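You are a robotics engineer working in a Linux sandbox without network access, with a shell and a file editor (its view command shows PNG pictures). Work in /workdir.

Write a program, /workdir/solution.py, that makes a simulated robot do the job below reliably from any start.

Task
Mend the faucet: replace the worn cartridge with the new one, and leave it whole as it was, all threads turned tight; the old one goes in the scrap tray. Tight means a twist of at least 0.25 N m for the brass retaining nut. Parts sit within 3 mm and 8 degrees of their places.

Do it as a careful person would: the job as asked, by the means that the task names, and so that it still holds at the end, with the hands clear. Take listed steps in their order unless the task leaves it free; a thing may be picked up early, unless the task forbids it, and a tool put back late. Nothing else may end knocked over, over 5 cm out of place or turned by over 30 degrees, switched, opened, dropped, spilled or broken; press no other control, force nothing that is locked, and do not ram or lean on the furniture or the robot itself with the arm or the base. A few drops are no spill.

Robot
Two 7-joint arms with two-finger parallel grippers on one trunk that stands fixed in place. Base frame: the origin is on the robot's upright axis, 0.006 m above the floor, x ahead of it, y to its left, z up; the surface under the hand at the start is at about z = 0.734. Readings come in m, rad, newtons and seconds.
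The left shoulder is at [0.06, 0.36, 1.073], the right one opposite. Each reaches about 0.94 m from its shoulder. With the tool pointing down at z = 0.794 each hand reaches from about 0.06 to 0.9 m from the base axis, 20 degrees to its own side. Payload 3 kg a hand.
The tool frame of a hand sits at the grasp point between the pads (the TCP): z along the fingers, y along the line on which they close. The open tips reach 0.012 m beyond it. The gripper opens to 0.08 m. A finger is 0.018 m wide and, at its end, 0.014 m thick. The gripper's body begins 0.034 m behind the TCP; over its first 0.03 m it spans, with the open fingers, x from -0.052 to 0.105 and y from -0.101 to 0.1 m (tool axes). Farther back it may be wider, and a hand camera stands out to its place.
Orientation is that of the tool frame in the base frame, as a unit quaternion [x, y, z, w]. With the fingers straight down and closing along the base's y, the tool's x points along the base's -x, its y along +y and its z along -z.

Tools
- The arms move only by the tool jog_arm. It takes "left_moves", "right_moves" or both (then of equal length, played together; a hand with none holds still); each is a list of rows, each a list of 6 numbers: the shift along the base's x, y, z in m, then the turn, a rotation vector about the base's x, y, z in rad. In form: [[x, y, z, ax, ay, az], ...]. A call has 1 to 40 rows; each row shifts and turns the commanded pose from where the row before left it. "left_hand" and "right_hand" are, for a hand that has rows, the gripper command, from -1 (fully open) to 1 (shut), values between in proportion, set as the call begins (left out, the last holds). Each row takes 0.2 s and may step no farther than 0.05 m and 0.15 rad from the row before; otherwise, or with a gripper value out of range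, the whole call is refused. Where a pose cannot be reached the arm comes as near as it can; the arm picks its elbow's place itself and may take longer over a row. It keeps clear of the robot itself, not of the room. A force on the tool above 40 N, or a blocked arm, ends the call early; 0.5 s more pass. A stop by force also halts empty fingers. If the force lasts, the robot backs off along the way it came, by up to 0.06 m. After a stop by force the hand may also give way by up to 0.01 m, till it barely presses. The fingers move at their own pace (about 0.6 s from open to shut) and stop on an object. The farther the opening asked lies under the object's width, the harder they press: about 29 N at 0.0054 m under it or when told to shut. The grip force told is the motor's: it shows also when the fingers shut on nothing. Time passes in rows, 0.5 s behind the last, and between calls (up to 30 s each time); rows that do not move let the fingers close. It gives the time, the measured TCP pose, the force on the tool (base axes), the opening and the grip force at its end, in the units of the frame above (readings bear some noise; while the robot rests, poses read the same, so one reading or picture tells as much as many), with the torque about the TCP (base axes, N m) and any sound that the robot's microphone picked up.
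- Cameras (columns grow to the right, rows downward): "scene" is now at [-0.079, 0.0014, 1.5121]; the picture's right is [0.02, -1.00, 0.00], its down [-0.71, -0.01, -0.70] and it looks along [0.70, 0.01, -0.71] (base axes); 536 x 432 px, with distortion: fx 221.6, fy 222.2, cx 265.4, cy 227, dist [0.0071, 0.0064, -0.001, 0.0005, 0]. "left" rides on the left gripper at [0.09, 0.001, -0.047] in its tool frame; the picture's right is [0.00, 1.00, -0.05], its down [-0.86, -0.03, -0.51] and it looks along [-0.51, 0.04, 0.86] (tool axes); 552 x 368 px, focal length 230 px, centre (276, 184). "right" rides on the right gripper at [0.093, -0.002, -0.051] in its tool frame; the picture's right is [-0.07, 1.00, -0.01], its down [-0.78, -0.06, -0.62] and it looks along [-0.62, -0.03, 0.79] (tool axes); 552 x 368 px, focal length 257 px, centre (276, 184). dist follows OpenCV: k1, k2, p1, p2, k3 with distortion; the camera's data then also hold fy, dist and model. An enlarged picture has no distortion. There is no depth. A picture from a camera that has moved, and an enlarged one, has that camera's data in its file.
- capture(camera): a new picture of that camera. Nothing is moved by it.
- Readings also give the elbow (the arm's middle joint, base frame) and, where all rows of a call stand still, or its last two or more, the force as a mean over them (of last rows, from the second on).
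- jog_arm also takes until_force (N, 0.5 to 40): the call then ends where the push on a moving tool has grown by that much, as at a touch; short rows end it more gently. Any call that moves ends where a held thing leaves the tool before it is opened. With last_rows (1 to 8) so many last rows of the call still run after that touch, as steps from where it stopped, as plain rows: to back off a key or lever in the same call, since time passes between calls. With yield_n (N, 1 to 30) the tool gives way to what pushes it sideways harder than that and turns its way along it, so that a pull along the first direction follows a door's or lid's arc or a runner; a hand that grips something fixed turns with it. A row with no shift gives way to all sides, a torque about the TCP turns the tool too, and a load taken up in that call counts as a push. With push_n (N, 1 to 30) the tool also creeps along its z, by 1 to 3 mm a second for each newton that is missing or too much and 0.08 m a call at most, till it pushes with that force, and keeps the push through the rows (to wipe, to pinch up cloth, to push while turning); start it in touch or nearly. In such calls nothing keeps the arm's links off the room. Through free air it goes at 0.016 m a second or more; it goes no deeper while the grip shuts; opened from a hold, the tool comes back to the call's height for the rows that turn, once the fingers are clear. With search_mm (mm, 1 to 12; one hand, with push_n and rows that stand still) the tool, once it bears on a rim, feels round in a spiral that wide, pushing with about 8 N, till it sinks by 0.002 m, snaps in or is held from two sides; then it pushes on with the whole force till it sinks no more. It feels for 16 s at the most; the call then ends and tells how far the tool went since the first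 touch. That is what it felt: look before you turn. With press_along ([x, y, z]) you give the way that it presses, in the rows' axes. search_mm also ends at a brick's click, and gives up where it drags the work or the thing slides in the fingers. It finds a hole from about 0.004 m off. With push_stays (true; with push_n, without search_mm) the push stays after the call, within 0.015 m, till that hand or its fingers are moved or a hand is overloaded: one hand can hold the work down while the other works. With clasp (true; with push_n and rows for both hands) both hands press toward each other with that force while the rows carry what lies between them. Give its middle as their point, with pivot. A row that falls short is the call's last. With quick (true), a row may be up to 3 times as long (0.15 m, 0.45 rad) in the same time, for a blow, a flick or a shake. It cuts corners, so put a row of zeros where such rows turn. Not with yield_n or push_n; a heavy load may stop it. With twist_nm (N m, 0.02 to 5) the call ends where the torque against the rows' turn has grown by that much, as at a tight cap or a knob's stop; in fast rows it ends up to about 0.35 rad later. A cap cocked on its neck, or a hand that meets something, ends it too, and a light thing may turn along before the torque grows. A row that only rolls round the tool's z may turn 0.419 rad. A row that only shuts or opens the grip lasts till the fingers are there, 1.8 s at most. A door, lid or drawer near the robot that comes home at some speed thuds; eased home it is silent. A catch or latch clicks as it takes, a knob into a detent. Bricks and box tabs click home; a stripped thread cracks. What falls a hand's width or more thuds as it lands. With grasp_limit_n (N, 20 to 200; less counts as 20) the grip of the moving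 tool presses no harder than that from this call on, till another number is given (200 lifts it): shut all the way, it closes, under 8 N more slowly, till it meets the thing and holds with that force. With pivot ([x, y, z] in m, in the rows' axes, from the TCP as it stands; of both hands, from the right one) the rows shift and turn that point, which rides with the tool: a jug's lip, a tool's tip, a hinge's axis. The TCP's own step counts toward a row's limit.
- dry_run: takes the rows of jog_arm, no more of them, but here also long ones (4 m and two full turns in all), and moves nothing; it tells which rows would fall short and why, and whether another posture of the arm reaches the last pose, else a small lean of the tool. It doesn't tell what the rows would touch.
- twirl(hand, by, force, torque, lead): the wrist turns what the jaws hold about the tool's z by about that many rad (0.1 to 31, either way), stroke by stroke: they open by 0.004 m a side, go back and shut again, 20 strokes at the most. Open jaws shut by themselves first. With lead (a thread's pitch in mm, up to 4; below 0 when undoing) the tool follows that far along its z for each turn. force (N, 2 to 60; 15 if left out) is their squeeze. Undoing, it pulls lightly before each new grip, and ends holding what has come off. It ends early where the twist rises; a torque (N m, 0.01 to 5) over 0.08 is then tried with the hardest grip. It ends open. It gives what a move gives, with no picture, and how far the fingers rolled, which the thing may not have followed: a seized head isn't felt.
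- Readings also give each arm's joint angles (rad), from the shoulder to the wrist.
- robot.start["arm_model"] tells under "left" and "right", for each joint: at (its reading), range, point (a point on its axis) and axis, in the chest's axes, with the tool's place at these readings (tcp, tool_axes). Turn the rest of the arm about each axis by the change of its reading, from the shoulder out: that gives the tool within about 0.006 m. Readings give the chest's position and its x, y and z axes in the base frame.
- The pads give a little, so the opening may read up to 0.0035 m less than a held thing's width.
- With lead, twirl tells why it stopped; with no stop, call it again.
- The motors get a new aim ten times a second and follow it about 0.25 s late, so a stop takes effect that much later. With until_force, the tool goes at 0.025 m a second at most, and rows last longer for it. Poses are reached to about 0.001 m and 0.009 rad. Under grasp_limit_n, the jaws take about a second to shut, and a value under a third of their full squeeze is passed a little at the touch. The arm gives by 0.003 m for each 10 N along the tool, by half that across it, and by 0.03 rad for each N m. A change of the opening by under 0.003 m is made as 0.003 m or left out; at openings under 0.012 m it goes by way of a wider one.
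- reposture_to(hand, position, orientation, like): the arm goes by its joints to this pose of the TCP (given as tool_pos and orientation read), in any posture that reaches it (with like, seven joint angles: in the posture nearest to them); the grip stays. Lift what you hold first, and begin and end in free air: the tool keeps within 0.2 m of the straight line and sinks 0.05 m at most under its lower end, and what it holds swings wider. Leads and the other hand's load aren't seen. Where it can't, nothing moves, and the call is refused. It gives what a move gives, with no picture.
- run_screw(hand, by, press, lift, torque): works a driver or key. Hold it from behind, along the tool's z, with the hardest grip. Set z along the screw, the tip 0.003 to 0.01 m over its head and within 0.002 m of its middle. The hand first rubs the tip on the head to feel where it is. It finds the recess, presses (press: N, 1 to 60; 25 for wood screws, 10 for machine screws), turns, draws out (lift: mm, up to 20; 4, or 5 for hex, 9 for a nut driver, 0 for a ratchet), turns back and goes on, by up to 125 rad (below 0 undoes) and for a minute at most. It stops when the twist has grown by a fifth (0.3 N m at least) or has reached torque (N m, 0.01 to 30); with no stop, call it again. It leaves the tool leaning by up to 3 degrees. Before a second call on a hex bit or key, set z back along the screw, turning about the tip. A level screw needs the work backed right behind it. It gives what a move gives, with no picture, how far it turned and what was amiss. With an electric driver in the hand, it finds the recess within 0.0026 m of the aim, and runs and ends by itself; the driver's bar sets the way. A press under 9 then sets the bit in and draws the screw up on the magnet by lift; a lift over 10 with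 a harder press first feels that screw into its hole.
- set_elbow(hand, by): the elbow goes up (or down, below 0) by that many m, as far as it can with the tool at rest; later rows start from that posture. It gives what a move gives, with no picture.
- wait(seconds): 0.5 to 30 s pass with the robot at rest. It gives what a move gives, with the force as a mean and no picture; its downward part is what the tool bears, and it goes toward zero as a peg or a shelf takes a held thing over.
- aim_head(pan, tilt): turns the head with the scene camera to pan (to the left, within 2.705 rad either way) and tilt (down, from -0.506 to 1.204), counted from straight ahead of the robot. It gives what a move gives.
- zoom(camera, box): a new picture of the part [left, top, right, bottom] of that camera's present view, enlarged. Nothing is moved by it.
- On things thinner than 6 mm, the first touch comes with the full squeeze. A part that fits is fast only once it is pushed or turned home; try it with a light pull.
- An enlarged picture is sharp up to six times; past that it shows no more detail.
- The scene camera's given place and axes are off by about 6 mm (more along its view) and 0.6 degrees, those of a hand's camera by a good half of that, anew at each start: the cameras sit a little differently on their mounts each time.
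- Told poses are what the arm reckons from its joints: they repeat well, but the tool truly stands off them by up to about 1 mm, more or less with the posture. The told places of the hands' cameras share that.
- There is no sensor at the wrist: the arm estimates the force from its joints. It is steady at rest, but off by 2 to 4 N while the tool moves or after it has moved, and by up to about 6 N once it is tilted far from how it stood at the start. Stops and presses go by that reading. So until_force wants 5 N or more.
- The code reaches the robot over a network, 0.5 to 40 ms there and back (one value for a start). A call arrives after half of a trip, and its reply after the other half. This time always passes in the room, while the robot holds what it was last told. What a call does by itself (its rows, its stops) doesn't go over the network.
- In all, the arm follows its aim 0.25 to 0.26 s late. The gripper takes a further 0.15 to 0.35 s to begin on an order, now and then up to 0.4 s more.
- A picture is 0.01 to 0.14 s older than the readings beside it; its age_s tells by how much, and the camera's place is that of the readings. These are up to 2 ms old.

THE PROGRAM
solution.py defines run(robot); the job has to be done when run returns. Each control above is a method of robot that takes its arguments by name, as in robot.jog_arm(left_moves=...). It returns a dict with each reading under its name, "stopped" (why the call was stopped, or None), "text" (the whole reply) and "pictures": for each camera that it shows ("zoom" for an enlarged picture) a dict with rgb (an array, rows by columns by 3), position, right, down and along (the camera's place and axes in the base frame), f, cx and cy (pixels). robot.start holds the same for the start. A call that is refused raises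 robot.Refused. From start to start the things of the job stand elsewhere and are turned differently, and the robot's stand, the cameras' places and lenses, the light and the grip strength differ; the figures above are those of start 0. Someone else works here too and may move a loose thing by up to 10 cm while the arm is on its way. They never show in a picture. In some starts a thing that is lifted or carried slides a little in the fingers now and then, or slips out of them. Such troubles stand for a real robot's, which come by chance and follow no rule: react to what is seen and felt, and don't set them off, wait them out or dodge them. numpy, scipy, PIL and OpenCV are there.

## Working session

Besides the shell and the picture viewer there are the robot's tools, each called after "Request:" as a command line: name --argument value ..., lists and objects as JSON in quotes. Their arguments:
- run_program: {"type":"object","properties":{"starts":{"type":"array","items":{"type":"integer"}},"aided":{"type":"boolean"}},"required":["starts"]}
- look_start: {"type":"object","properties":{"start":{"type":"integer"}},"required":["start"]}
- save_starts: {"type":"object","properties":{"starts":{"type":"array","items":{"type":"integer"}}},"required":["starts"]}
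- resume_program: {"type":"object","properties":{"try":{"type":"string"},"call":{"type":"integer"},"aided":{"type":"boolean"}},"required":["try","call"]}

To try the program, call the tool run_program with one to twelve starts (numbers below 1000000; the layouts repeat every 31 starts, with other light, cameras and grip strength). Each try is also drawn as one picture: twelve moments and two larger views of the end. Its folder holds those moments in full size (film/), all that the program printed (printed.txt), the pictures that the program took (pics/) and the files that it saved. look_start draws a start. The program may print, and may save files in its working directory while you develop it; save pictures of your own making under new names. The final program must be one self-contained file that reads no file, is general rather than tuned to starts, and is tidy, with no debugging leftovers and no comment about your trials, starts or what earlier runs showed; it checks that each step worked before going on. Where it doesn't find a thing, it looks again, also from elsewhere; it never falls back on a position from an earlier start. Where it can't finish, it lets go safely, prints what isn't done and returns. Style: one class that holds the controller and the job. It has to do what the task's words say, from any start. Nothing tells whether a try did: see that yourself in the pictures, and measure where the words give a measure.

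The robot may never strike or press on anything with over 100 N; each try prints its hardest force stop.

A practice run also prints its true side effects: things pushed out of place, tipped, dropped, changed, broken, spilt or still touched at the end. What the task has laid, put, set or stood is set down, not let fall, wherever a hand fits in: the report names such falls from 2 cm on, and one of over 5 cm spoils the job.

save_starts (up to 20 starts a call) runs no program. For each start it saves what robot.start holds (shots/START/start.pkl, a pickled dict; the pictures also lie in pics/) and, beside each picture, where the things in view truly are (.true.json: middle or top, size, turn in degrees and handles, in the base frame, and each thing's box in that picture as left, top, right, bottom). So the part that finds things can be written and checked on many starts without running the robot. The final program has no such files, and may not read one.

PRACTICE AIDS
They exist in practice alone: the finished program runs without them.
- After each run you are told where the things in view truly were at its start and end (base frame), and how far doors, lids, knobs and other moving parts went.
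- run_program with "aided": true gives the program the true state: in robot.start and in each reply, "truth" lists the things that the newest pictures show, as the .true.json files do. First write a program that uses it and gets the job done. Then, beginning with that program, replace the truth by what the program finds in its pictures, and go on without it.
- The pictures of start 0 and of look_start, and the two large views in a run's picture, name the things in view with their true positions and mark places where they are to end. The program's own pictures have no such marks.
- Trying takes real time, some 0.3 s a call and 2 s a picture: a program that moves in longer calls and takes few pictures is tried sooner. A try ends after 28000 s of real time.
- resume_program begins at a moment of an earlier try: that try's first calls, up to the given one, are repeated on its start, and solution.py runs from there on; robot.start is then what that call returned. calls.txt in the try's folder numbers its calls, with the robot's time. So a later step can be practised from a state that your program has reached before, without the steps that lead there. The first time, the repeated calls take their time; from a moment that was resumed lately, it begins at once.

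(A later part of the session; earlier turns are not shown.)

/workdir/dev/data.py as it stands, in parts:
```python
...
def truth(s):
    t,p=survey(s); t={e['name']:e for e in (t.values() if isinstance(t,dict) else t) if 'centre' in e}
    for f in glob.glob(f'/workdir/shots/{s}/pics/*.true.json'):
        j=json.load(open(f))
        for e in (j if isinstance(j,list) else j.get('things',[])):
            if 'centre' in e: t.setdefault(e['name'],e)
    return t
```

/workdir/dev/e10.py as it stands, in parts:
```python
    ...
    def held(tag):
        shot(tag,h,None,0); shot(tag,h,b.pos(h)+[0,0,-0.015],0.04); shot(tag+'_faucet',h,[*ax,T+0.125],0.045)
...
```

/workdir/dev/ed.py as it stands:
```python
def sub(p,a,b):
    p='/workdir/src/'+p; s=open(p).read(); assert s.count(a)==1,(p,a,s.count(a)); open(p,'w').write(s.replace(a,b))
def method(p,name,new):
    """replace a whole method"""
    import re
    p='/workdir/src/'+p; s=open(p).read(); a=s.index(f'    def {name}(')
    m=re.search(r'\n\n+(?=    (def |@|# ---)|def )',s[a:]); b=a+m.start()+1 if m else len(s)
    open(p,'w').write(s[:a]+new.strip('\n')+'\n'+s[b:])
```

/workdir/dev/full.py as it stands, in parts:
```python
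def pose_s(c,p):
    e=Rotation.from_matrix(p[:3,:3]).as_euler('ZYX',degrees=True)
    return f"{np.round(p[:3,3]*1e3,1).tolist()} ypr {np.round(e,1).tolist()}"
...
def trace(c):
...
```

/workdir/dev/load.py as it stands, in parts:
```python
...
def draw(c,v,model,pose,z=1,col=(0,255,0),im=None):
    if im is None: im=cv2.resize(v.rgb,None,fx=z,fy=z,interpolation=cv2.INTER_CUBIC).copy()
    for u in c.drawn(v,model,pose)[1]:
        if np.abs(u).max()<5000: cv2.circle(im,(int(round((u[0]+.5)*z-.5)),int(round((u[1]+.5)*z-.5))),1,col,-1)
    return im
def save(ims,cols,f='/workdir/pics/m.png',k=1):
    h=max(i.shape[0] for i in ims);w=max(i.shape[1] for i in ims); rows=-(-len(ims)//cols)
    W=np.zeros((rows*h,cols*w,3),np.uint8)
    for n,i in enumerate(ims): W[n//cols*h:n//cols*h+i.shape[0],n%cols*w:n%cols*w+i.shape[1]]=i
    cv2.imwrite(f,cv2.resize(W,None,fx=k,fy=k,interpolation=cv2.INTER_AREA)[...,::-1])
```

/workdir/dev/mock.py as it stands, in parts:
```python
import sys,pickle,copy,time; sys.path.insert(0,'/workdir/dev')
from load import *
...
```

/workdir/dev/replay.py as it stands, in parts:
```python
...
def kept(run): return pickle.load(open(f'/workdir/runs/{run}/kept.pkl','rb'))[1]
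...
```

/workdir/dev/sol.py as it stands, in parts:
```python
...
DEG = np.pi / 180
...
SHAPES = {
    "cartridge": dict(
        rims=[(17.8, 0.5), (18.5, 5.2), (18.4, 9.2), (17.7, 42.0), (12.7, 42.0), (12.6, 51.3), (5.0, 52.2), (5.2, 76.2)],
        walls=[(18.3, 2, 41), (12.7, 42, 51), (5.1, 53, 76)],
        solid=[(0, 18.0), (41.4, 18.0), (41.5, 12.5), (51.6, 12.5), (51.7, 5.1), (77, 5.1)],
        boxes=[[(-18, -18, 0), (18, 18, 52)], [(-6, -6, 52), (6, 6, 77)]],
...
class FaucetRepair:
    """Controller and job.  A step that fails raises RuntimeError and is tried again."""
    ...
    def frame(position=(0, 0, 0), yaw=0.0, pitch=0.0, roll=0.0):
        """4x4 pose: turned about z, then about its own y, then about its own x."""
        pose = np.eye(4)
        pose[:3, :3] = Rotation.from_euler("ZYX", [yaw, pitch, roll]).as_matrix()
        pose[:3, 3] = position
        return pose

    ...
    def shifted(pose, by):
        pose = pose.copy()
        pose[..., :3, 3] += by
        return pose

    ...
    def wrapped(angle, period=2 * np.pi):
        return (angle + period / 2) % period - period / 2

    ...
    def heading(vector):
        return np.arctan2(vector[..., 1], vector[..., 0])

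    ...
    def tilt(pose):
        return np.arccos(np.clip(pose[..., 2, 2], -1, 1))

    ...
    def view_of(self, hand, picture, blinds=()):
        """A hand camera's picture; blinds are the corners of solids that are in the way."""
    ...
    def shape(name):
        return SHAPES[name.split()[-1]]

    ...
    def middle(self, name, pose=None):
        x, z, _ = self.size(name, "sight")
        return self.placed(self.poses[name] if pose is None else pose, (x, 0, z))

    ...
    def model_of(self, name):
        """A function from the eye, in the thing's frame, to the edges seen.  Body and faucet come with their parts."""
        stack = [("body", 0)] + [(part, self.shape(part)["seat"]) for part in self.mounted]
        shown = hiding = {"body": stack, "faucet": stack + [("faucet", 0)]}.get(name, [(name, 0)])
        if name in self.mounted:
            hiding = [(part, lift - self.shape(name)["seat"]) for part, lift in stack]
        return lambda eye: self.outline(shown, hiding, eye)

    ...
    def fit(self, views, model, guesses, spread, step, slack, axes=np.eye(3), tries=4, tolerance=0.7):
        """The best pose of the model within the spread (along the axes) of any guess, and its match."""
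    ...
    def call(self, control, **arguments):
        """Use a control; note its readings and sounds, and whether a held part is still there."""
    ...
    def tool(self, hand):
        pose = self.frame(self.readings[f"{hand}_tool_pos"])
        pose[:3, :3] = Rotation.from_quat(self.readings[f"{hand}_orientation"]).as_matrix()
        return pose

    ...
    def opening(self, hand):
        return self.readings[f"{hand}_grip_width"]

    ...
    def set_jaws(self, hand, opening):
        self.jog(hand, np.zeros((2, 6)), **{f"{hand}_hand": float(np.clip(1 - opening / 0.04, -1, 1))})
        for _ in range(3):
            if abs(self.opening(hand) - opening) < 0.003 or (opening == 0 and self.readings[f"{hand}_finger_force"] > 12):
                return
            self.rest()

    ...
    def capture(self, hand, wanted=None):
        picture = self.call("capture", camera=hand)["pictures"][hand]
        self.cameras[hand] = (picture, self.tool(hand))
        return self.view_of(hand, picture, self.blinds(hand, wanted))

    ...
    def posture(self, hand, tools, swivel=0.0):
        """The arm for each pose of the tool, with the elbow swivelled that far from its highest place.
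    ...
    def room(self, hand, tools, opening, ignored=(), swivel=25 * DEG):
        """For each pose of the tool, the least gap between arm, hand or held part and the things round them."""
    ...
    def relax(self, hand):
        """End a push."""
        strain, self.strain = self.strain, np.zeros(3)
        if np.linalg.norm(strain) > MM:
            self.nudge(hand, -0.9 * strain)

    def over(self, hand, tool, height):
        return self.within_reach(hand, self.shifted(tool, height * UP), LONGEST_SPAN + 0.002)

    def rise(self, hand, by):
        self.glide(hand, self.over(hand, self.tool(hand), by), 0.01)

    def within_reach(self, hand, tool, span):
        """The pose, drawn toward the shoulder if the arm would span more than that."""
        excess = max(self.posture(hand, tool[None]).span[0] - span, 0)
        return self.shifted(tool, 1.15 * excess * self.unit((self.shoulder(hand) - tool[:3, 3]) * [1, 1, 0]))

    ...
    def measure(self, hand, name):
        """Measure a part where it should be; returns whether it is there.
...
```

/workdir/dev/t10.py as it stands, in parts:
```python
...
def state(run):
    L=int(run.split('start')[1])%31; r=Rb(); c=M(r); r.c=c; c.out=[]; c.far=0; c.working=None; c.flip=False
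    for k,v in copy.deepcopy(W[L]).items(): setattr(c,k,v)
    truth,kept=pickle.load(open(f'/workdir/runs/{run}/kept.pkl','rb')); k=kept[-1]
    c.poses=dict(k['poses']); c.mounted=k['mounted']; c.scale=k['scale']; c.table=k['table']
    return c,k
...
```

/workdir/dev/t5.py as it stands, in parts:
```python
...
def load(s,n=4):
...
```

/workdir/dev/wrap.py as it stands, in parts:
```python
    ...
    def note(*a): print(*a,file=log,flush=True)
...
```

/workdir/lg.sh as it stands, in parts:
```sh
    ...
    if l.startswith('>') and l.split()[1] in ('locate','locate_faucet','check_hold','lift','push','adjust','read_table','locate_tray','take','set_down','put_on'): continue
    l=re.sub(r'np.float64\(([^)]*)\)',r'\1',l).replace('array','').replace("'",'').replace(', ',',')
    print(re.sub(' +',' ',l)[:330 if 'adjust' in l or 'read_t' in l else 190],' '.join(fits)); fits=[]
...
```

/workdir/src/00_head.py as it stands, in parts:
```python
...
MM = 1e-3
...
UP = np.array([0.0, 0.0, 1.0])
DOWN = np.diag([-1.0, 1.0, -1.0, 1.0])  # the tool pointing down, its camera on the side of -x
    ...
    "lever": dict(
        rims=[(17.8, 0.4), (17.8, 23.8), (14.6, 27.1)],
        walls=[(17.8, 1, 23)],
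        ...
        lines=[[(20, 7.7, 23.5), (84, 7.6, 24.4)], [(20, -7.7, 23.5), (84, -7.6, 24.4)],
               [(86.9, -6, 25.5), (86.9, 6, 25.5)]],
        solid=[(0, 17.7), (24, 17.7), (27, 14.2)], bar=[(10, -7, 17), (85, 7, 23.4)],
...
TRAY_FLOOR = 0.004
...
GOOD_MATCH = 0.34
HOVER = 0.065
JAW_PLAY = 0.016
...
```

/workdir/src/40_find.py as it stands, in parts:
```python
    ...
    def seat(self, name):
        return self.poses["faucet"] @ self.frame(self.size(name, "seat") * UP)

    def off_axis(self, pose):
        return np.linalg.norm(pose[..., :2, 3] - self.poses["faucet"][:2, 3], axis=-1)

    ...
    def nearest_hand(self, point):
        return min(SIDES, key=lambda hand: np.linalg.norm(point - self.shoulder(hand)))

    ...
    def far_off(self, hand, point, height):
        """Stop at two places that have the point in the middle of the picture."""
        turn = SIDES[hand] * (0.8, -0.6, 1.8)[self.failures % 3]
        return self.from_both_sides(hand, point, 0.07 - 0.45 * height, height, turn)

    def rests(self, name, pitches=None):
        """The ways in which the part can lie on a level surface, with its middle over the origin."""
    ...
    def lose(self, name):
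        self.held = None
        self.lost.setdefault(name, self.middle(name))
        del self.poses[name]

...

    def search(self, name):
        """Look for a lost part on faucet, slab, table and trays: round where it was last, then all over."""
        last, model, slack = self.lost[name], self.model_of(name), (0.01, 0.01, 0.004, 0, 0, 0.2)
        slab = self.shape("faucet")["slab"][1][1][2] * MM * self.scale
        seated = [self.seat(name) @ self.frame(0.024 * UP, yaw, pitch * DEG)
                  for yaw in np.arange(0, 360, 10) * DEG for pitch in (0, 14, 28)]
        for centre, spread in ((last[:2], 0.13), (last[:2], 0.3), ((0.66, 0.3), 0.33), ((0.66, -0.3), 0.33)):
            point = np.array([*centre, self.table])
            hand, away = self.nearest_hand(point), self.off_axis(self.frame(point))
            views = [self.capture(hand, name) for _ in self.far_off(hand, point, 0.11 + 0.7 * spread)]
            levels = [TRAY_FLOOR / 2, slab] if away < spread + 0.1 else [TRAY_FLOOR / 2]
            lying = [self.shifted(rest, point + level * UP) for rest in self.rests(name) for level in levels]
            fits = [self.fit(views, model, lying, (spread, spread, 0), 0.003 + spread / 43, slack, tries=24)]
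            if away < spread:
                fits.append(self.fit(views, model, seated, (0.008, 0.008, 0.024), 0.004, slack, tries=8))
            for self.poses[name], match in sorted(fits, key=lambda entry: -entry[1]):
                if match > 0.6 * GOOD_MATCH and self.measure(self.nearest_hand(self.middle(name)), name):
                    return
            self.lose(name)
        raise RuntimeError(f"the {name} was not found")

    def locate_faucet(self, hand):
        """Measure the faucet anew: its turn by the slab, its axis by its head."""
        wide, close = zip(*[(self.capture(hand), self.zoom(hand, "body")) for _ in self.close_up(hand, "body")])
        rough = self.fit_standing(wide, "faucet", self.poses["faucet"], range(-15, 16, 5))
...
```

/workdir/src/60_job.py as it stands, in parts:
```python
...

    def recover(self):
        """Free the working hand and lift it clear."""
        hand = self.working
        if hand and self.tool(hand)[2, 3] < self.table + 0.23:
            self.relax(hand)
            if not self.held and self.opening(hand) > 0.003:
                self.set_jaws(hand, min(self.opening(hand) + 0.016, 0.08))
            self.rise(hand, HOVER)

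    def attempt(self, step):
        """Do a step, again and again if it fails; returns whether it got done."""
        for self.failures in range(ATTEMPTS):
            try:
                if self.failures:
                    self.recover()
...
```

View /workdir/pics/m.png

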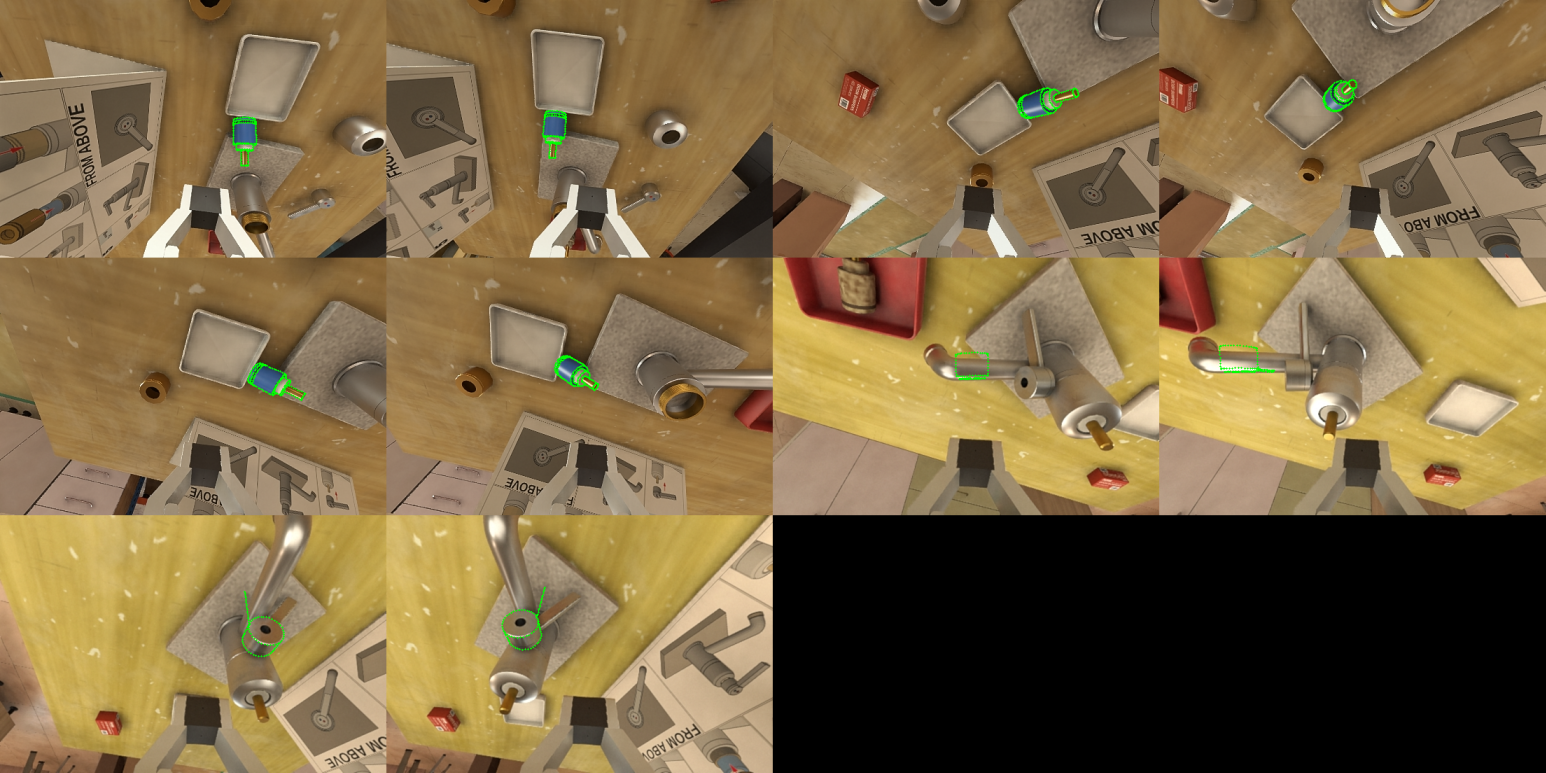

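```bash
cd /workdir && cat > dev/t20.py <<'EOF'
"""upside-down lever close-ups"""
from t10 import *
ims=[]
for run in ('028_start101','028_start105','028_start107'):
  c,k=state(run); truth,kept=pickle.load(open(f'/workdir/runs/{run}/kept.pkl','rb')); name='lever'
  ks=[k for k in kept if k['kind']=='zoom' and len(k['args'])==2 and k['args'][0]==name]
  for a,b in zip(ks[::2],ks[1::2]):
    t=[v for n,v in b['truth'].items() if name in n][0]
    c.poses=dict(b['poses']); c.mounted=b['mounted']; c.mounts[b['hand']]=b['mount']
    if np.linalg.norm(c.middle(name)-t['centre'])>0.03: continue
    views=[]
    for k in (a,b):
        v=c.view_of(k['hand'],k['picture']); v.clear=np.unpackbits(k['clear'])[:v.clear.size].reshape(v.clear.shape); views.append(v)
    it=iter(views); c.zoom=lambda *a:next(it); c.close_up=lambda *a:[0,0]; ms=[]
    c.fit=lambda *a,**k:(lambda r:(ms.append(round(r[1],2)),r)[1])(FaucetRepair.fit(c,*a,**k))
    if name not in c.mounted: c.lost[name]=0
    ok=c.measure('left',name); p=c.poses[name]
    print(run,t['centre'],t['yaw'],t['tilt'],'->',ok,c.middle(name).round(3),round(c.heading(p[:3,0])/DEG,1),round(c.tilt(p)/DEG),ms)
    if t['tilt']>45:
        for v in views: ims.append(cv2.resize(draw(c,v,c.model_of(name),p),(828,552))[:,100:-100])
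save(ims,3,k=0.8)
EOF
OMP_NUM_THREADS=1 python dev/t20.py
```

```text
028_start101 [0.66, -0.068, 0.887] -100.0 0 -> True [ 0.661 -0.071  0.891] 114.8 0 [0.66, 0.67]
028_start101 [0.512, -0.051, 0.74] -156.0 13 -> True [ 0.51  -0.053  0.745] 60.1 13 [0.75, 0.35, 0.75]
028_start101 [0.536, -0.082, 0.745] 50.0 179 -> True [ 0.539 -0.082  0.741] -164.8 180 [0.38, 0.76, 0.73]
028_start101 [0.536, -0.082, 0.745] 50.0 179 -> True [ 0.538 -0.08   0.741] -166.7 180 [0.38, 0.67, 0.68]
028_start105 [0.734, -0.188, 0.901] 57.0 0 -> True [ 0.734 -0.185  0.906] -88.3 0 [0.68, 0.68]
028_start105 [0.754, -0.589, 0.755] -35.0 13 -> True [ 0.755 -0.588  0.76 ] 179.5 13 [0.64, 0.42, 0.64]
028_start105 [0.742, -0.537, 0.759] 34.0 179 -> True [ 0.745 -0.536  0.755] 179.9 180 [0.36, 0.65, 0.66]
028_start105 [0.742, -0.537, 0.759] 34.0 179 -> True [ 0.745 -0.536  0.755] 179.9 180 [0.36, 0.64, 0.65]
028_start107 [0.547, -0.015, 0.898] -59.0 0 -> True [ 0.549 -0.017  0.902] 156.4 0 [0.65, 0.66]
028_start107 [0.564, -0.255, 0.755] 83.0 1 -> True [ 0.563 -0.252  0.76 ] -61.0 0 [0.64, 0.45, 0.67]
028_start107 [0.541, -0.21, 0.755] 151.0 179 -> True [ 0.537 -0.209  0.751] -68.1 180 [0.34, 0.58, 0.65]
028_start107 [0.541, -0.21, 0.755] 151.0 179 -> True [ 0.541 -0.207  0.751] -61.2 180 [0.34, 0.58, 0.63]
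```

View /workdir/pics/m.png

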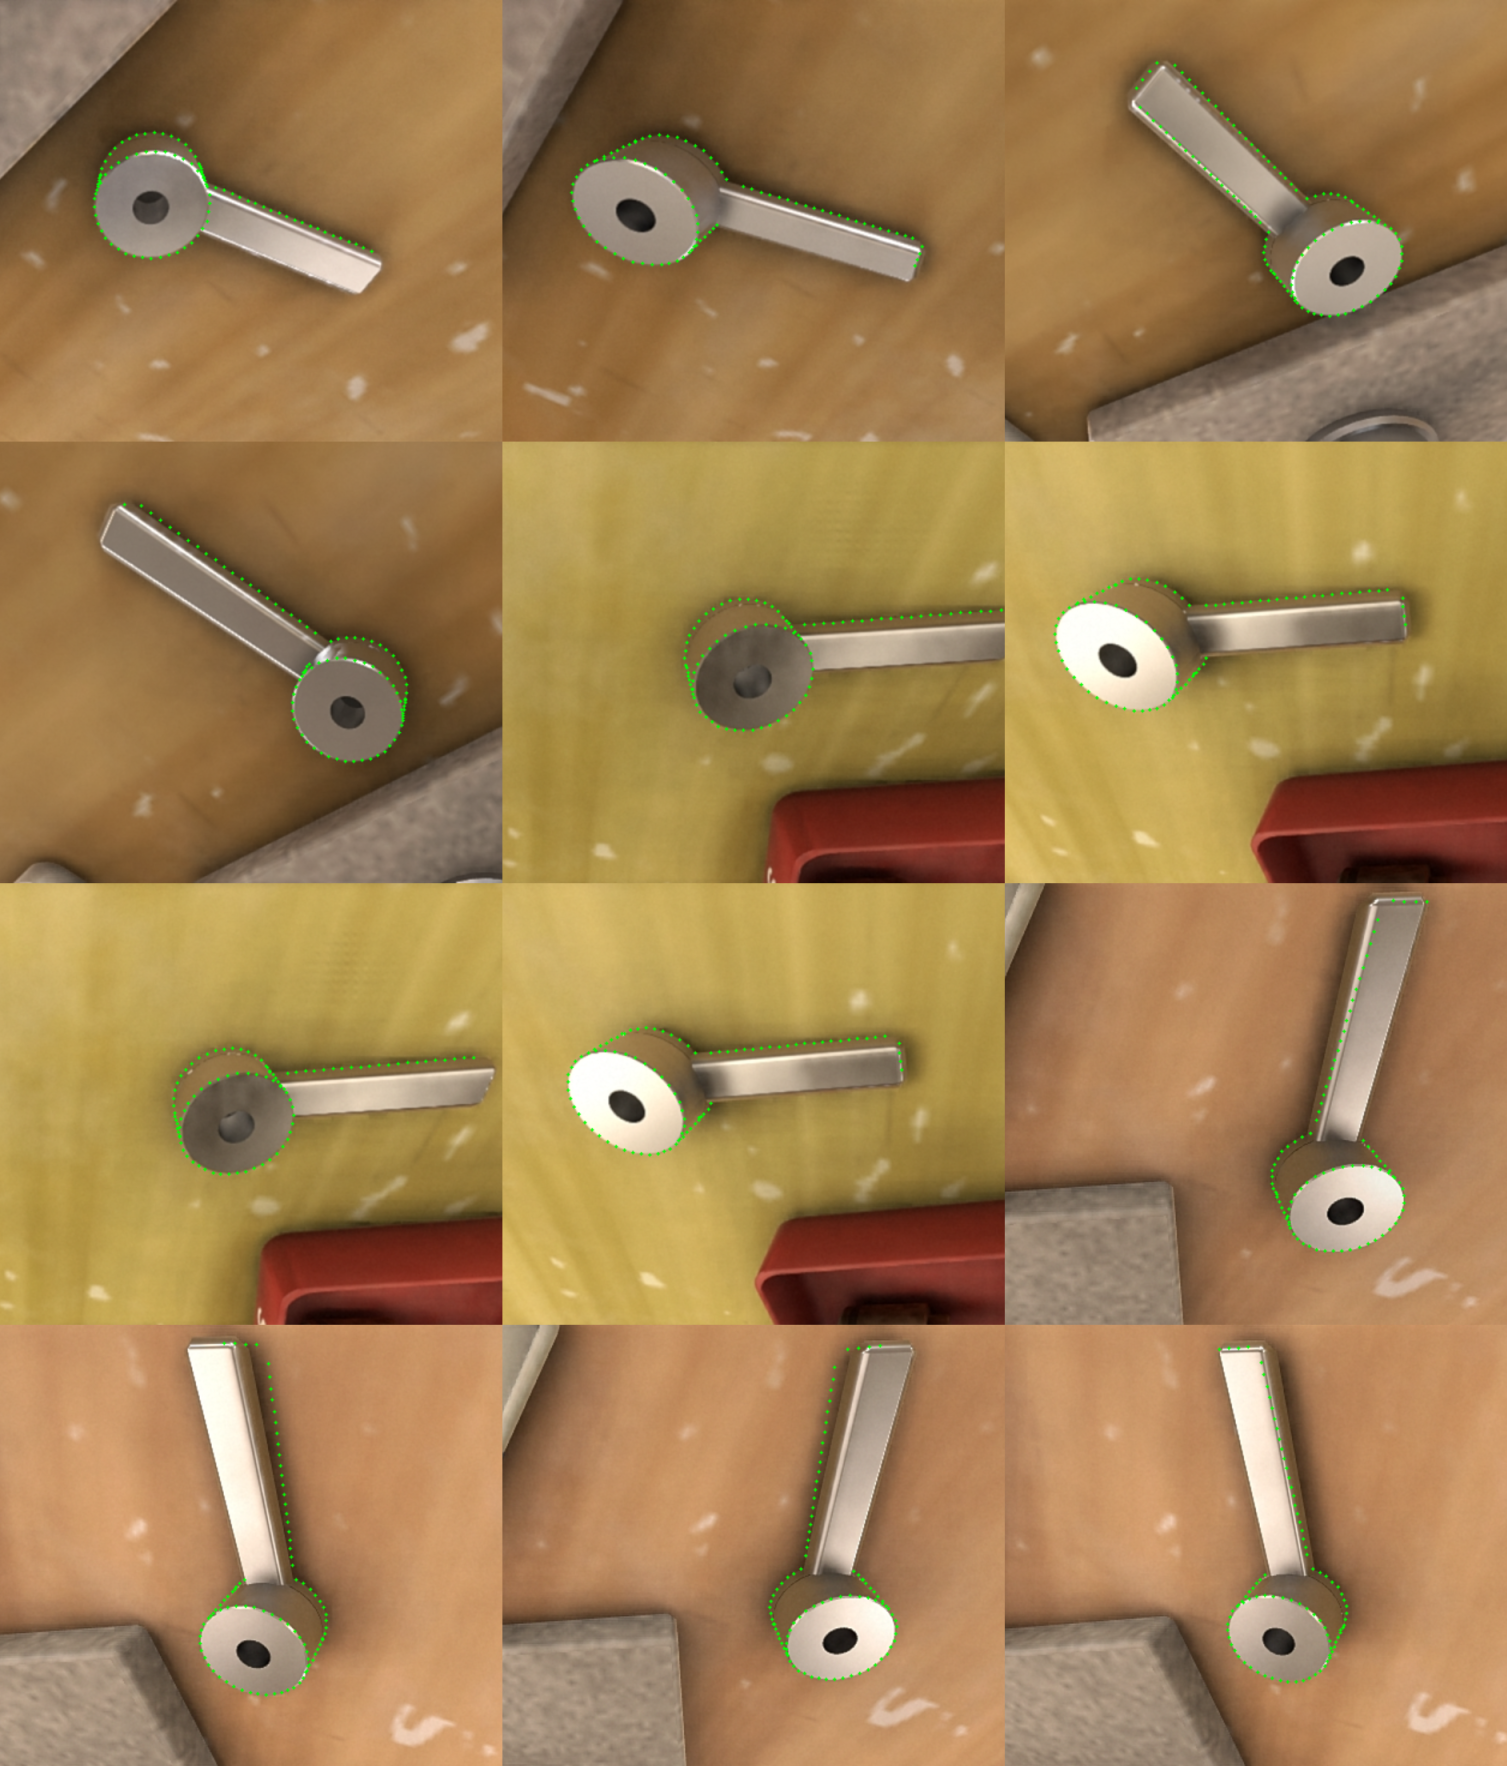

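```bash
cd /workdir && cat > dev/t21.py <<'EOF'
"""lever model variants: heading error and match"""
from t10 import *
base=copy.deepcopy(SHAPES['lever'])
def job(var):
  y,z=var; S=SHAPES['lever']; S.update(copy.deepcopy(base))
  if y: S['lines']=S['lines']+[[(20,y,z),(86,y,z+0.8),(86,-y,z+0.8),(20,-y,z)]]; S['rims']=S['rims']+[(5.3,0.0)]
  res={0:[],1:[]}
  for run in ['028_start101','028_start105','028_start107']+[f'026_start{n}' for n in (32,34,37,38,39,42,43,46)]:
    c,k=state(run); truth,kept=pickle.load(open(f'/workdir/runs/{run}/kept.pkl','rb')); name='lever'
    ks=[k for k in kept if k['kind']=='zoom' and len(k['args'])==2 and k['args'][0]==name]
    for a,b in zip(ks[::2],ks[1::2]):
        t=[v for n,v in b['truth'].items() if name in n][0]
        c.poses=dict(b['poses']); c.mounted=b['mounted']; c.mounts[b['hand']]=b['mount']
        if np.linalg.norm(c.middle(name)-t['centre'])>0.03: continue
        views=[]
        for k in (a,b):
            v=c.view_of(k['hand'],k['picture']); v.clear=np.unpackbits(k['clear'])[:v.clear.size].reshape(v.clear.shape); views.append(v)
        it=iter(views); c.zoom=lambda *a:next(it); c.close_up=lambda *a:[0,0]; ms=[]
        c.fit=lambda *a,**k:(lambda r:(ms.append(round(r[1],2)),r)[1])(FaucetRepair.fit(c,*a,**k))
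        if t['tilt']>45: c.lost[name]=0
        ok=c.measure('left',name); p=c.poses[name]; up=t['tilt']>45
        res[up].append((c.wrapped(c.heading(p[:3,0])/DEG-t['yaw']-(145 if up else 215),360),max(ms[:-1])))
  return var,[(len(r),np.abs(np.array(r)[:,0]).mean().round(2),np.abs(np.array(r)[:,0]).max().round(1),np.array(r)[:,1].mean().round(2),np.array(r)[:,1].min()) for r in res.values()]
for r in Pool(2).imap(job,[(0,0),(7.4,17.5),(6.9,16.9),(7.4,18.7)]): print(str(r).replace('np.float64',''))
EOF
time OMP_NUM_THREADS=1 python dev/t21.py
```

```text
((0, 0), [(30, (0.58), (1.4), (0.64), (0.57)), (6, (1.75), (4.1), (0.65), (0.58))])
((7.4, 17.5), [(30, (0.5), (1.4), (0.63), (0.57)), (6, (1.26), (2.2), (0.63), (0.56))])
((6.9, 16.9), [(30, (0.49), (1.3), (0.63), (0.57)), (6, (0.49), (0.7), (0.65), (0.61))])
((7.4, 18.7), [(30, (0.62), (1.4), (0.62), (0.56)), (6, (1.68), (2.5), (0.65), (0.6))])
real	1m31.947s
user	2m54.448s
sys	0m1.795s
```

```bash
cd /workdir && cat > /tmp/e5.py <<'EOF'
import sys; sys.path.insert(0,'/workdir/dev')
from ed import *
sub('00_head.py','rims=[(17.8, 0.4), (17.8, 23.8), (14.6, 27.1)],','rims=[(5.3, 0.0), (17.8, 0.4), (17.8, 23.8), (14.6, 27.1)],')
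sub('00_head.py','''               [(86.9, -6, 25.5), (86.9, 6, 25.5)]],''','''               [(86.9, -6, 25.5), (86.9, 6, 25.5)],
               [(20, 6.9, 16.9), (86, 6.9, 17.7), (86, -6.9, 17.7), (20, -6.9, 16.9)]],''')
method('40_find.py','search','''
    def search(self, name):
        """Look for a lost part, lying or leaning, on faucet, slab, table and trays: where it was last, then all over."""
        last, model = self.lost[name][:2], self.model_of(name)
        slab = self.shape("faucet")["slab"][1][1][2] * MM * self.scale
        seated = [self.seat(name) @ self.frame(0.024 * UP, yaw, pitch * DEG)
                  for yaw in np.arange(0, 360, 10) * DEG for pitch in (0, 14, 28)]
        for centre, spread, leaning in ((last, 0.13, ()), (last, 0.3, ()), (last, 0.15, (35, 60, 135)),
                                        ((0.66, 0.3), 0.33, ()), ((0.66, -0.3), 0.33, ())):
            point = np.array([*centre, self.table])
            hand, away = self.nearest_hand(point), self.off_axis(self.frame(point))
            views = [self.capture(hand, name) for _ in self.far_off(hand, point, 0.11 + 0.7 * spread)]
            levels = [TRAY_FLOOR / 2, slab] if away < spread + 0.1 else [TRAY_FLOOR / 2]
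            lying = [self.shifted(rest, point + level * UP) for rest in self.rests(name, leaning) for level in levels]
            slack = (0.01, 0.01, 0.004, 0.2 * any(leaning), 0.2 * any(leaning), 0.2)
            fits = [self.fit(views, model, lying, (spread, spread, 0), 0.003 + spread / 43, slack, tries=24)]
            if away < spread:
                fits.append(self.fit(views, model, seated, (0.008, 0.008, 0.024), 0.004, slack, tries=8))
            for self.poses[name], match in sorted(fits, key=lambda entry: -entry[1]):
                if match > 0.6 * GOOD_MATCH and self.measure(self.nearest_hand(self.middle(name)), name):
                    return
            self.lose(name)
        raise RuntimeError(f"the {name} was not found")
''')
method('60_job.py','recover','''
    def recover(self):
        """Free the working hand and lift it clear; an arm with a joint at its end takes its first posture again."""
        hand = self.working
        if hand and "at its end" in self.readings["text"]:
            high = self.within_reach(hand, self.frame((*self.tool(hand)[:2, 3], self.table + 0.42)) @ DOWN, 0.68)
            self.call("reposture_to", hand=hand, position=high[:3, 3].tolist(), orientation=[0, 1, 0, 0],
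                      like=list(self.robot.start[f"{hand}_joint angles"]))
        if hand and self.tool(hand)[2, 3] < self.table + 0.23:
            self.relax(hand)
            if not self.held and self.opening(hand) > 0.003:
                self.set_jaws(hand, min(self.opening(hand) + JAW_PLAY, 0.08))
            self.rise(hand, HOVER)
''')
EOF
python /tmp/e5.py; grep -h -o "hand out of reach[^]]*" runs/02[5-8]*/log.txt | sed 's/[0-9.]* m and.*//; s/row [0-9]*//g' | sort | uniq -c | sort -rn | head; grep -l "at its end" runs/02[5-8]*/log.txt; grep -h "at its end" runs/02[5-6]*/log.txt | cut -c1-330 | head -5
```

```text
     23 hand out of reach, approached as far as the arm can:  (: joint 5, 6 at its end (1 is at the shoulder); short by 
      1 hand out of reach, approached as far as the arm can: '
runs/028_start102/log.txt
```

```bash
cd /workdir && cat > /tmp/e6.py <<'EOF'
import sys; sys.path.insert(0,'/workdir/dev')
from ed import *
method('60_job.py','recover','''
    def recover(self):
        """Free the working hand and lift it clear.  In free air, an arm with a joint at its end takes its first posture."""
        hand = self.working
        if not hand:
            return
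        tool = self.tool(hand)
        height = tool[2, 3] - self.table
        if "at its end" in self.readings["text"] and height > 0.11 and self.room(hand, tool[None], 0.08)[0] > 0.05:
            high = self.within_reach(hand, self.frame((*tool[:2, 3], self.table + 0.42)) @ DOWN, 0.68)
            self.call("reposture_to", hand=hand, position=high[:3, 3].tolist(), orientation=[0, 1, 0, 0],
                      like=list(self.robot.start[f"{hand}_joint angles"]))
        elif height < 0.23:
            self.relax(hand)
            if not self.held and self.opening(hand) > 0.003:
                self.set_jaws(hand, min(self.opening(hand) + JAW_PLAY, 0.08))
            self.rise(hand, HOVER)
''')
EOF
python /tmp/e6.py
cat > dev/drop2.py <<'EOF'


def tweak(c):
    """dev: opens the jaws at a random row of some carries, as a stand-in for a slip"""
    import random
    rnd=random.Random(); og=c.jog; st=dict(todo=None); c.drops={}
    ol=c.lift
    def lift(h,n):
        st['todo']=None; r=ol(h,n)
        if c.drops.get(n): st['todo']=rnd.uniform(0.08,0.2)
        return r
    c.lift=lift
    def jog(h,rows,**o):
        rows=np.asarray(rows,float)
        if c.held and st['todo'] is not None and not o:
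            d=np.cumsum(np.linalg.norm(rows[:,:2],axis=1))
            if d[-1]>st['todo']:
                k=int(np.searchsorted(d,st['todo']))+1; st['todo']=None; n=c.held.name; c.drops[n]-=1
                og(h,rows[:k]); c.note('!! DROP',n,pose_s(c,c.poses[n]),'height',round(c.poses[n][2,3]-c.table,3),'off',round(float(c.off_axis(c.poses[n])),3))
                w=c.held.width; c.lose(n); og(h,[rows[k-1]*[1,1,0,0,0,0]*0.6]*3,**{h+'_hand':float(1-(w+0.012)/0.04)}); c.set_jaws(h,0)
                raise RuntimeError(f'the {n} DROP')
            st['todo']-=d[-1]
        return og(h,rows,**o)
    c.jog=jog
    osr=c.search
    def search(n):
        try: return osr(n)
        except RuntimeError: c.note('!! TRUTH',n,[(v['centre'],v['yaw'],v['tilt'],v['foot_top_z']) for k,v in c.truth.items() if n in k]); raise
    c.search=search
    olb=c.lay_back
    def lay_back(h): c.note('!! DROP lay_back',c.n); olb(h)
    c.lay_back=lay_back
def job(c):
    import random
    trace(c); tweak(c)
    if c.robot.start['time_s']>1:
        c.robot.start['right_joint angles']=[0.094, -0.391, 0.143, 2.267, 0.058, 1.264, 0.211]; c.table=0.741
        c.recover(); print(c.readings['text']); return
    if c.robot.start['pictures']['scene']['rgb'].sum()%2:
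        c.drops={'dome':1,'nut':1}; return c.run()
    ok=c.attempt(c.prepare)
    for k in range(3):
        c.drops={'lever':1}
        ok=ok and c.attempt(partial(c.take_off,'lever')) and c.attempt(partial(c.install,'lever')); print('lever round',ok)
    c.attempt(c.recover); c.attempt(c.withdraw)
EOF
./mk.sh dev dev/drop2.py
```

```text
1552 solution.py
```

Request:
run_program --starts '[124,125,126,127,128,129,130,132,133,135,136,138]' --aided true

```text
start 124: the program ran to its end; ended at 2319 s after 969 calls; force stops 0; side effects: fc lever was dropped, not set down; picture: runs/029_start124/film.png
truly, at the start (base frame, m): kitchen faucet middle [0.631, 0.008, 0.794], turned -92.0 degrees; new cartridge middle [0.692, -0.226, 0.777], turned -162.0 degrees; dome cover middle [0.647, -0.014, 0.854], turned -92.0 degrees; faucet lever middle [0.629, 0.017, 0.895], turned -92.0 degrees; scrap tray top [0.623, 0.239, 0.738], turned -80.0 degrees; scrap tray middle [0.623, 0.239, 0.752], turned -80.0 degrees; red bumper box middle [0.512, -0.374, 0.746], turned -72.0 degrees; white parts tray middle [0.686, -0.218, 0.743], turned -87.0 degrees
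truly, at the end (base frame, m): kitchen faucet middle [0.631, 0.008, 0.794], turned -92.0 degrees; new cartridge middle [0.692, -0.226, 0.777], turned -162.0 degrees; dome cover middle [0.647, -0.014, 0.854], turned -92.0 degrees; faucet lever middle [0.554, 0.075, 0.749], turned -103.0 degrees; worn cartridge middle [0.647, -0.014, 0.861], turned -92.0 degrees; scrap tray top [0.623, 0.239, 0.738], turned -80.0 degrees; red bumper box middle [0.512, -0.374, 0.746], turned -72.0 degrees

start 125: the program ran to its end; ended at 313 s after 177 calls; force stops 0; side effects: none; picture: runs/029_start125/film.png
truly, at the start (base frame, m): kitchen faucet middle [0.681, -0.136, 0.798], turned 69.0 degrees; new cartridge middle [0.797, 0.096, 0.782], turned -90.0 degrees; dome cover middle [0.673, -0.112, 0.854], turned 69.0 degrees; faucet lever middle [0.68, -0.144, 0.892], turned 69.0 degrees; scrap tray top [0.683, -0.355, 0.746], turned 86.0 degrees; faucet leaflet middle [0.461, -0.099, 0.875], turned 73.0 degrees
truly, at the end (base frame, m): kitchen faucet middle [0.681, -0.136, 0.798], turned 69.0 degrees; new cartridge middle [0.797, 0.096, 0.782], turned -90.0 degrees; dome cover middle [0.673, -0.111, 0.854], turned 69.0 degrees; faucet lever middle [0.657, 0.144, 0.755], turned 165.0 degrees; worn cartridge middle [0.673, -0.111, 0.861], turned 69.0 degrees; scrap tray top [0.683, -0.355, 0.746], turned 86.0 degrees

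start 126: the program ran to its end; ended at 968 s after 685 calls; force stops 0; side effects: none; picture: runs/029_start126/film.png
truly, at the start (base frame, m): kitchen faucet middle [0.696, -0.032, 0.807], turned -96.0 degrees; new cartridge middle [0.577, -0.27, 0.79], turned 48.0 degrees; dome cover middle [0.711, -0.055, 0.867], turned -96.0 degrees; faucet lever middle [0.694, -0.023, 0.908], turned -96.0 degrees; scrap tray top [0.749, 0.193, 0.752], turned -97.0 degrees; scrap tray middle [0.749, 0.193, 0.764], turned -97.0 degrees; white parts tray middle [0.58, -0.252, 0.757], turned -128.0 degrees; red bumper box middle [0.395, -0.339, 0.761], turned -92.0 degrees
truly, at the end (base frame, m): kitchen faucet middle [0.696, -0.032, 0.807], turned -96.0 degrees; new cartridge middle [0.712, -0.054, 0.874], turned 48.0 degrees; brass retaining nut middle [0.711, -0.054, 0.865], turned 49.0 degrees; dome cover middle [0.711, -0.054, 0.867], turned -98.0 degrees; faucet lever middle [0.694, -0.023, 0.908], turned -95.0 degrees; worn cartridge middle [0.748, 0.193, 0.79], turned -75.0 degrees; scrap tray top [0.749, 0.193, 0.752], turned -97.0 degrees; red bumper box middle [0.395, -0.339, 0.761], turned -92.0 degrees

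start 127: the program ran to its end; ended at 603 s after 353 calls; force stops 0; side effects: fc lever was dropped, not set down; picture: runs/029_start127/film.png
truly, at the start (base frame, m): kitchen faucet middle [0.701, -0.02, 0.791], turned -125.0 degrees; new cartridge middle [0.601, -0.248, 0.777], turned -49.0 degrees; dome cover middle [0.703, -0.045, 0.846], turned -125.0 degrees; faucet lever middle [0.703, -0.012, 0.882], turned -125.0 degrees; scrap tray top [0.615, 0.222, 0.742], turned -107.0 degrees; white parts tray middle [0.578, -0.235, 0.747], turned -107.0 degrees; red bumper box middle [0.429, -0.361, 0.751], turned -81.0 degrees; scrap tray middle [0.615, 0.222, 0.756], turned -107.0 degrees
truly, at the end (base frame, m): kitchen faucet middle [0.7, -0.02, 0.791], turned -125.0 degrees; new cartridge middle [0.601, -0.248, 0.777], turned -49.0 degrees; dome cover middle [0.702, -0.045, 0.846], turned -125.0 degrees; faucet lever middle [0.747, 0.054, 0.764], turned 81.0 degrees; worn cartridge middle [0.702, -0.045, 0.852], turned -125.0 degrees; scrap tray top [0.615, 0.222, 0.742], turned -107.0 degrees; red bumper box middle [0.429, -0.361, 0.751], turned -81.0 degrees

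start 128: the program ran to its end; ended at 988 s after 576 calls; force stops 0; side effects: fc dome was dropped, not set down; picture: runs/029_start128/film.png
truly, at the start (base frame, m): kitchen faucet middle [0.571, 0.029, 0.804], turned -104.0 degrees; new cartridge middle [0.594, -0.246, 0.788], turned -55.0 degrees; dome cover middle [0.582, 0.005, 0.862], turned -104.0 degrees; faucet lever middle [0.57, 0.037, 0.901], turned -104.0 degrees; scrap tray top [0.602, 0.269, 0.751], turned -56.0 degrees; white parts tray middle [0.575, -0.229, 0.756], turned -66.0 degrees; red bumper box middle [0.409, -0.329, 0.759], turned -80.0 degrees; scrap tray middle [0.602, 0.269, 0.765], turned -56.0 degrees
truly, at the end (base frame, m): kitchen faucet middle [0.571, 0.028, 0.804], turned -104.0 degrees; new cartridge middle [0.594, -0.246, 0.788], turned -55.0 degrees; brass retaining nut middle [0.582, 0.005, 0.86], turned 61.0 degrees; dome cover middle [0.593, -0.151, 0.776], turned -114.0 degrees; faucet lever middle [0.736, -0.304, 0.755], turned -157.0 degrees; worn cartridge middle [0.582, 0.005, 0.868], turned -104.0 degrees; scrap tray top [0.602, 0.269, 0.751], turned -56.0 degrees

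start 129: the program ran to its end; ended at 651 s after 445 calls; force stops 0; side effects: fc lever was dropped, not set down; picture: runs/029_start129/film.png
truly, at the start (base frame, m): kitchen faucet middle [0.754, 0.106, 0.8], turned 119.0 degrees; new cartridge middle [0.726, 0.337, 0.784], turned 129.0 degrees; dome cover middle [0.73, 0.116, 0.856], turned 119.0 degrees; faucet lever middle [0.76, 0.101, 0.893], turned 119.0 degrees; scrap tray top [0.804, -0.113, 0.749], turned 84.0 degrees; scrap tray middle [0.804, -0.113, 0.763], turned 84.0 degrees; faucet leaflet middle [0.479, 0.108, 0.877], turned 85.0 degrees
truly, at the end (base frame, m): kitchen faucet middle [0.753, 0.107, 0.8], turned 119.0 degrees; new cartridge middle [0.726, 0.337, 0.784], turned 129.0 degrees; dome cover middle [0.729, 0.116, 0.856], turned 119.0 degrees; faucet lever middle [0.759, 0.101, 0.893], turned 120.0 degrees; worn cartridge middle [0.729, 0.116, 0.862], turned 119.0 degrees; scrap tray top [0.804, -0.113, 0.749], turned 84.0 degrees

start 130: the program ran to its end; ended at 1264 s after 882 calls; force stops 0; side effects: none; picture: runs/029_start130/film.png
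truly, at the start (base frame, m): kitchen faucet middle [0.549, 0.062, 0.802], turned -83.0 degrees; new cartridge middle [0.664, -0.23, 0.785], turned -3.0 degrees; dome cover middle [0.569, 0.043, 0.862], turned -83.0 degrees; faucet lever middle [0.546, 0.07, 0.903], turned -83.0 degrees; scrap tray top [0.642, 0.288, 0.747], turned -80.0 degrees; white parts tray middle [0.665, -0.205, 0.752], turned -95.0 degrees
truly, at the end (base frame, m): kitchen faucet middle [0.55, 0.062, 0.802], turned -83.0 degrees; new cartridge middle [0.57, 0.043, 0.87], turned 10.0 degrees; brass retaining nut middle [0.57, 0.043, 0.86], turned 149.0 degrees; dome cover middle [0.57, 0.043, 0.862], turned -6.0 degrees; faucet lever middle [0.546, 0.069, 0.903], turned -82.0 degrees; worn cartridge middle [0.643, 0.298, 0.786], turned -45.0 degrees; scrap tray top [0.644, 0.298, 0.747], turned -83.0 degrees; red bumper box middle [0.41, -0.345, 0.755], turned -53.0 degrees

start 132: the program ran to its end; ended at 1151 s after 798 calls; force stops 2, the hardest at 46 N; side effects: none; picture: runs/029_start132/film.png
truly, at the start (base frame, m): kitchen faucet middle [0.661, -0.077, 0.789], turned -100.0 degrees; new cartridge middle [0.581, -0.273, 0.773], turned -45.0 degrees; dome cover middle [0.674, -0.1, 0.848], turned -100.0 degrees; faucet lever middle [0.66, -0.068, 0.887], turned -100.0 degrees; scrap tray top [0.592, 0.22, 0.736], turned -84.0 degrees; scrap tray middle [0.592, 0.22, 0.748], turned -84.0 degrees; white parts tray middle [0.593, -0.273, 0.74], turned -88.0 degrees; red bumper box middle [0.403, -0.419, 0.744], turned -81.0 degrees
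truly, at the end (base frame, m): kitchen faucet middle [0.662, -0.076, 0.789], turned -100.0 degrees; new cartridge middle [0.675, -0.099, 0.855], turned -47.0 degrees; brass retaining nut middle [0.675, -0.099, 0.845], turned -62.0 degrees; dome cover middle [0.675, -0.099, 0.848], turned -79.0 degrees; faucet lever middle [0.661, -0.068, 0.887], turned -100.0 degrees; worn cartridge middle [0.597, 0.183, 0.773], turned -34.0 degrees; scrap tray top [0.592, 0.22, 0.736], turned -84.0 degrees; red bumper box middle [0.403, -0.419, 0.744], turned -81.0 degrees

start 133: the program ran to its end; ended at 1777 s after 597 calls; force stops 0; side effects: none; picture: runs/029_start133/film.png
truly, at the start (base frame, m): kitchen faucet middle [0.639, 0.018, 0.799], turned -147.0 degrees; new cartridge middle [0.629, -0.228, 0.783], turned 151.0 degrees; dome cover middle [0.631, -0.008, 0.859], turned -147.0 degrees; faucet lever middle [0.645, 0.025, 0.899], turned -147.0 degrees; scrap tray top [0.709, 0.233, 0.745], turned -114.0 degrees; white parts tray middle [0.615, -0.226, 0.75], turned -68.0 degrees; red bumper box middle [0.433, -0.368, 0.753], turned -82.0 degrees
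truly, at the end (base frame, m): kitchen faucet middle [0.639, 0.018, 0.799], turned -147.0 degrees; new cartridge middle [0.629, -0.228, 0.783], turned 151.0 degrees; dome cover middle [0.631, -0.008, 0.859], turned -147.0 degrees; faucet lever middle [0.57, 0.182, 0.754], turned -145.0 degrees; worn cartridge middle [0.631, -0.008, 0.866], turned -147.0 degrees; scrap tray top [0.709, 0.233, 0.745], turned -114.0 degrees; red bumper box middle [0.433, -0.368, 0.753], turned -82.0 degrees

start 135: the program ran to its end; ended at 990 s after 698 calls; force stops 0; side effects: none; picture: runs/029_start135/film.png
truly, at the start (base frame, m): kitchen faucet middle [0.797, 0.142, 0.792], turned 95.0 degrees; new cartridge middle [0.753, 0.393, 0.775], turned 26.0 degrees; dome cover middle [0.778, 0.161, 0.85], turned 95.0 degrees; faucet lever middle [0.8, 0.134, 0.889], turned 95.0 degrees; scrap tray top [0.847, -0.089, 0.739], turned 113.0 degrees; faucet leaflet middle [0.535, 0.121, 0.867], turned 96.0 degrees; scrap tray middle [0.847, -0.089, 0.752], turned 113.0 degrees
truly, at the end (base frame, m): kitchen faucet middle [0.797, 0.142, 0.792], turned 95.0 degrees; new cartridge middle [0.779, 0.16, 0.857], turned 11.0 degrees; dome cover middle [0.779, 0.161, 0.85], turned 112.0 degrees; faucet lever middle [0.801, 0.134, 0.889], turned 97.0 degrees; worn cartridge middle [0.822, -0.101, 0.776], turned 86.0 degrees; scrap tray top [0.847, -0.089, 0.739], turned 113.0 degrees

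start 136: the program ran to its end; ended at 754 s after 506 calls; force stops 0; side effects: none; picture: runs/029_start136/film.png
truly, at the start (base frame, m): kitchen faucet middle [0.737, -0.18, 0.803], turned 57.0 degrees; new cartridge middle [0.781, 0.076, 0.787], turned -17.0 degrees; dome cover middle [0.734, -0.154, 0.862], turned 57.0 degrees; faucet lever middle [0.734, -0.188, 0.901], turned 57.0 degrees; scrap tray top [0.697, -0.407, 0.75], turned 92.0 degrees; faucet leaflet middle [0.452, -0.125, 0.878], turned 70.0 degrees
truly, at the end (base frame, m): kitchen faucet middle [0.737, -0.18, 0.803], turned 57.0 degrees; new cartridge middle [0.734, -0.154, 0.869], turned 14.0 degrees; brass retaining nut middle [0.761, 0.28, 0.769], turned 150.0 degrees; dome cover middle [0.508, -0.56, 0.773], turned 150.0 degrees; faucet lever middle [0.726, -0.588, 0.755], turned -35.0 degrees; worn cartridge middle [0.696, -0.406, 0.787], turned 57.0 degrees; scrap tray top [0.697, -0.407, 0.75], turned 92.0 degrees

start 138: the program ran to its end; ended at 692 s after 433 calls; force stops 0; side effects: none; picture: runs/029_start138/film.png
truly, at the start (base frame, m): kitchen faucet middle [0.553, -0.021, 0.799], turned -59.0 degrees; new cartridge middle [0.701, -0.202, 0.783], turned 27.0 degrees; dome cover middle [0.578, -0.029, 0.858], turned -59.0 degrees; faucet lever middle [0.547, -0.015, 0.898], turned -59.0 degrees; scrap tray top [0.622, 0.245, 0.746], turned -75.0 degrees; scrap tray middle [0.622, 0.245, 0.759], turned -75.0 degrees; red bumper box middle [0.541, -0.424, 0.754], turned -62.0 degrees; white parts tray middle [0.699, -0.179, 0.751], turned -98.0 degrees
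truly, at the end (base frame, m): kitchen faucet middle [0.553, -0.021, 0.799], turned -59.0 degrees; new cartridge middle [0.701, -0.202, 0.783], turned 27.0 degrees; dome cover middle [0.578, -0.03, 0.858], turned -59.0 degrees; faucet lever middle [0.506, -0.097, 0.751], turned -98.0 degrees; worn cartridge middle [0.579, -0.03, 0.865], turned -59.0 degrees; scrap tray top [0.622, 0.245, 0.746], turned -75.0 degrees; red bumper box middle [0.541, -0.424, 0.754], turned -62.0 degrees
```

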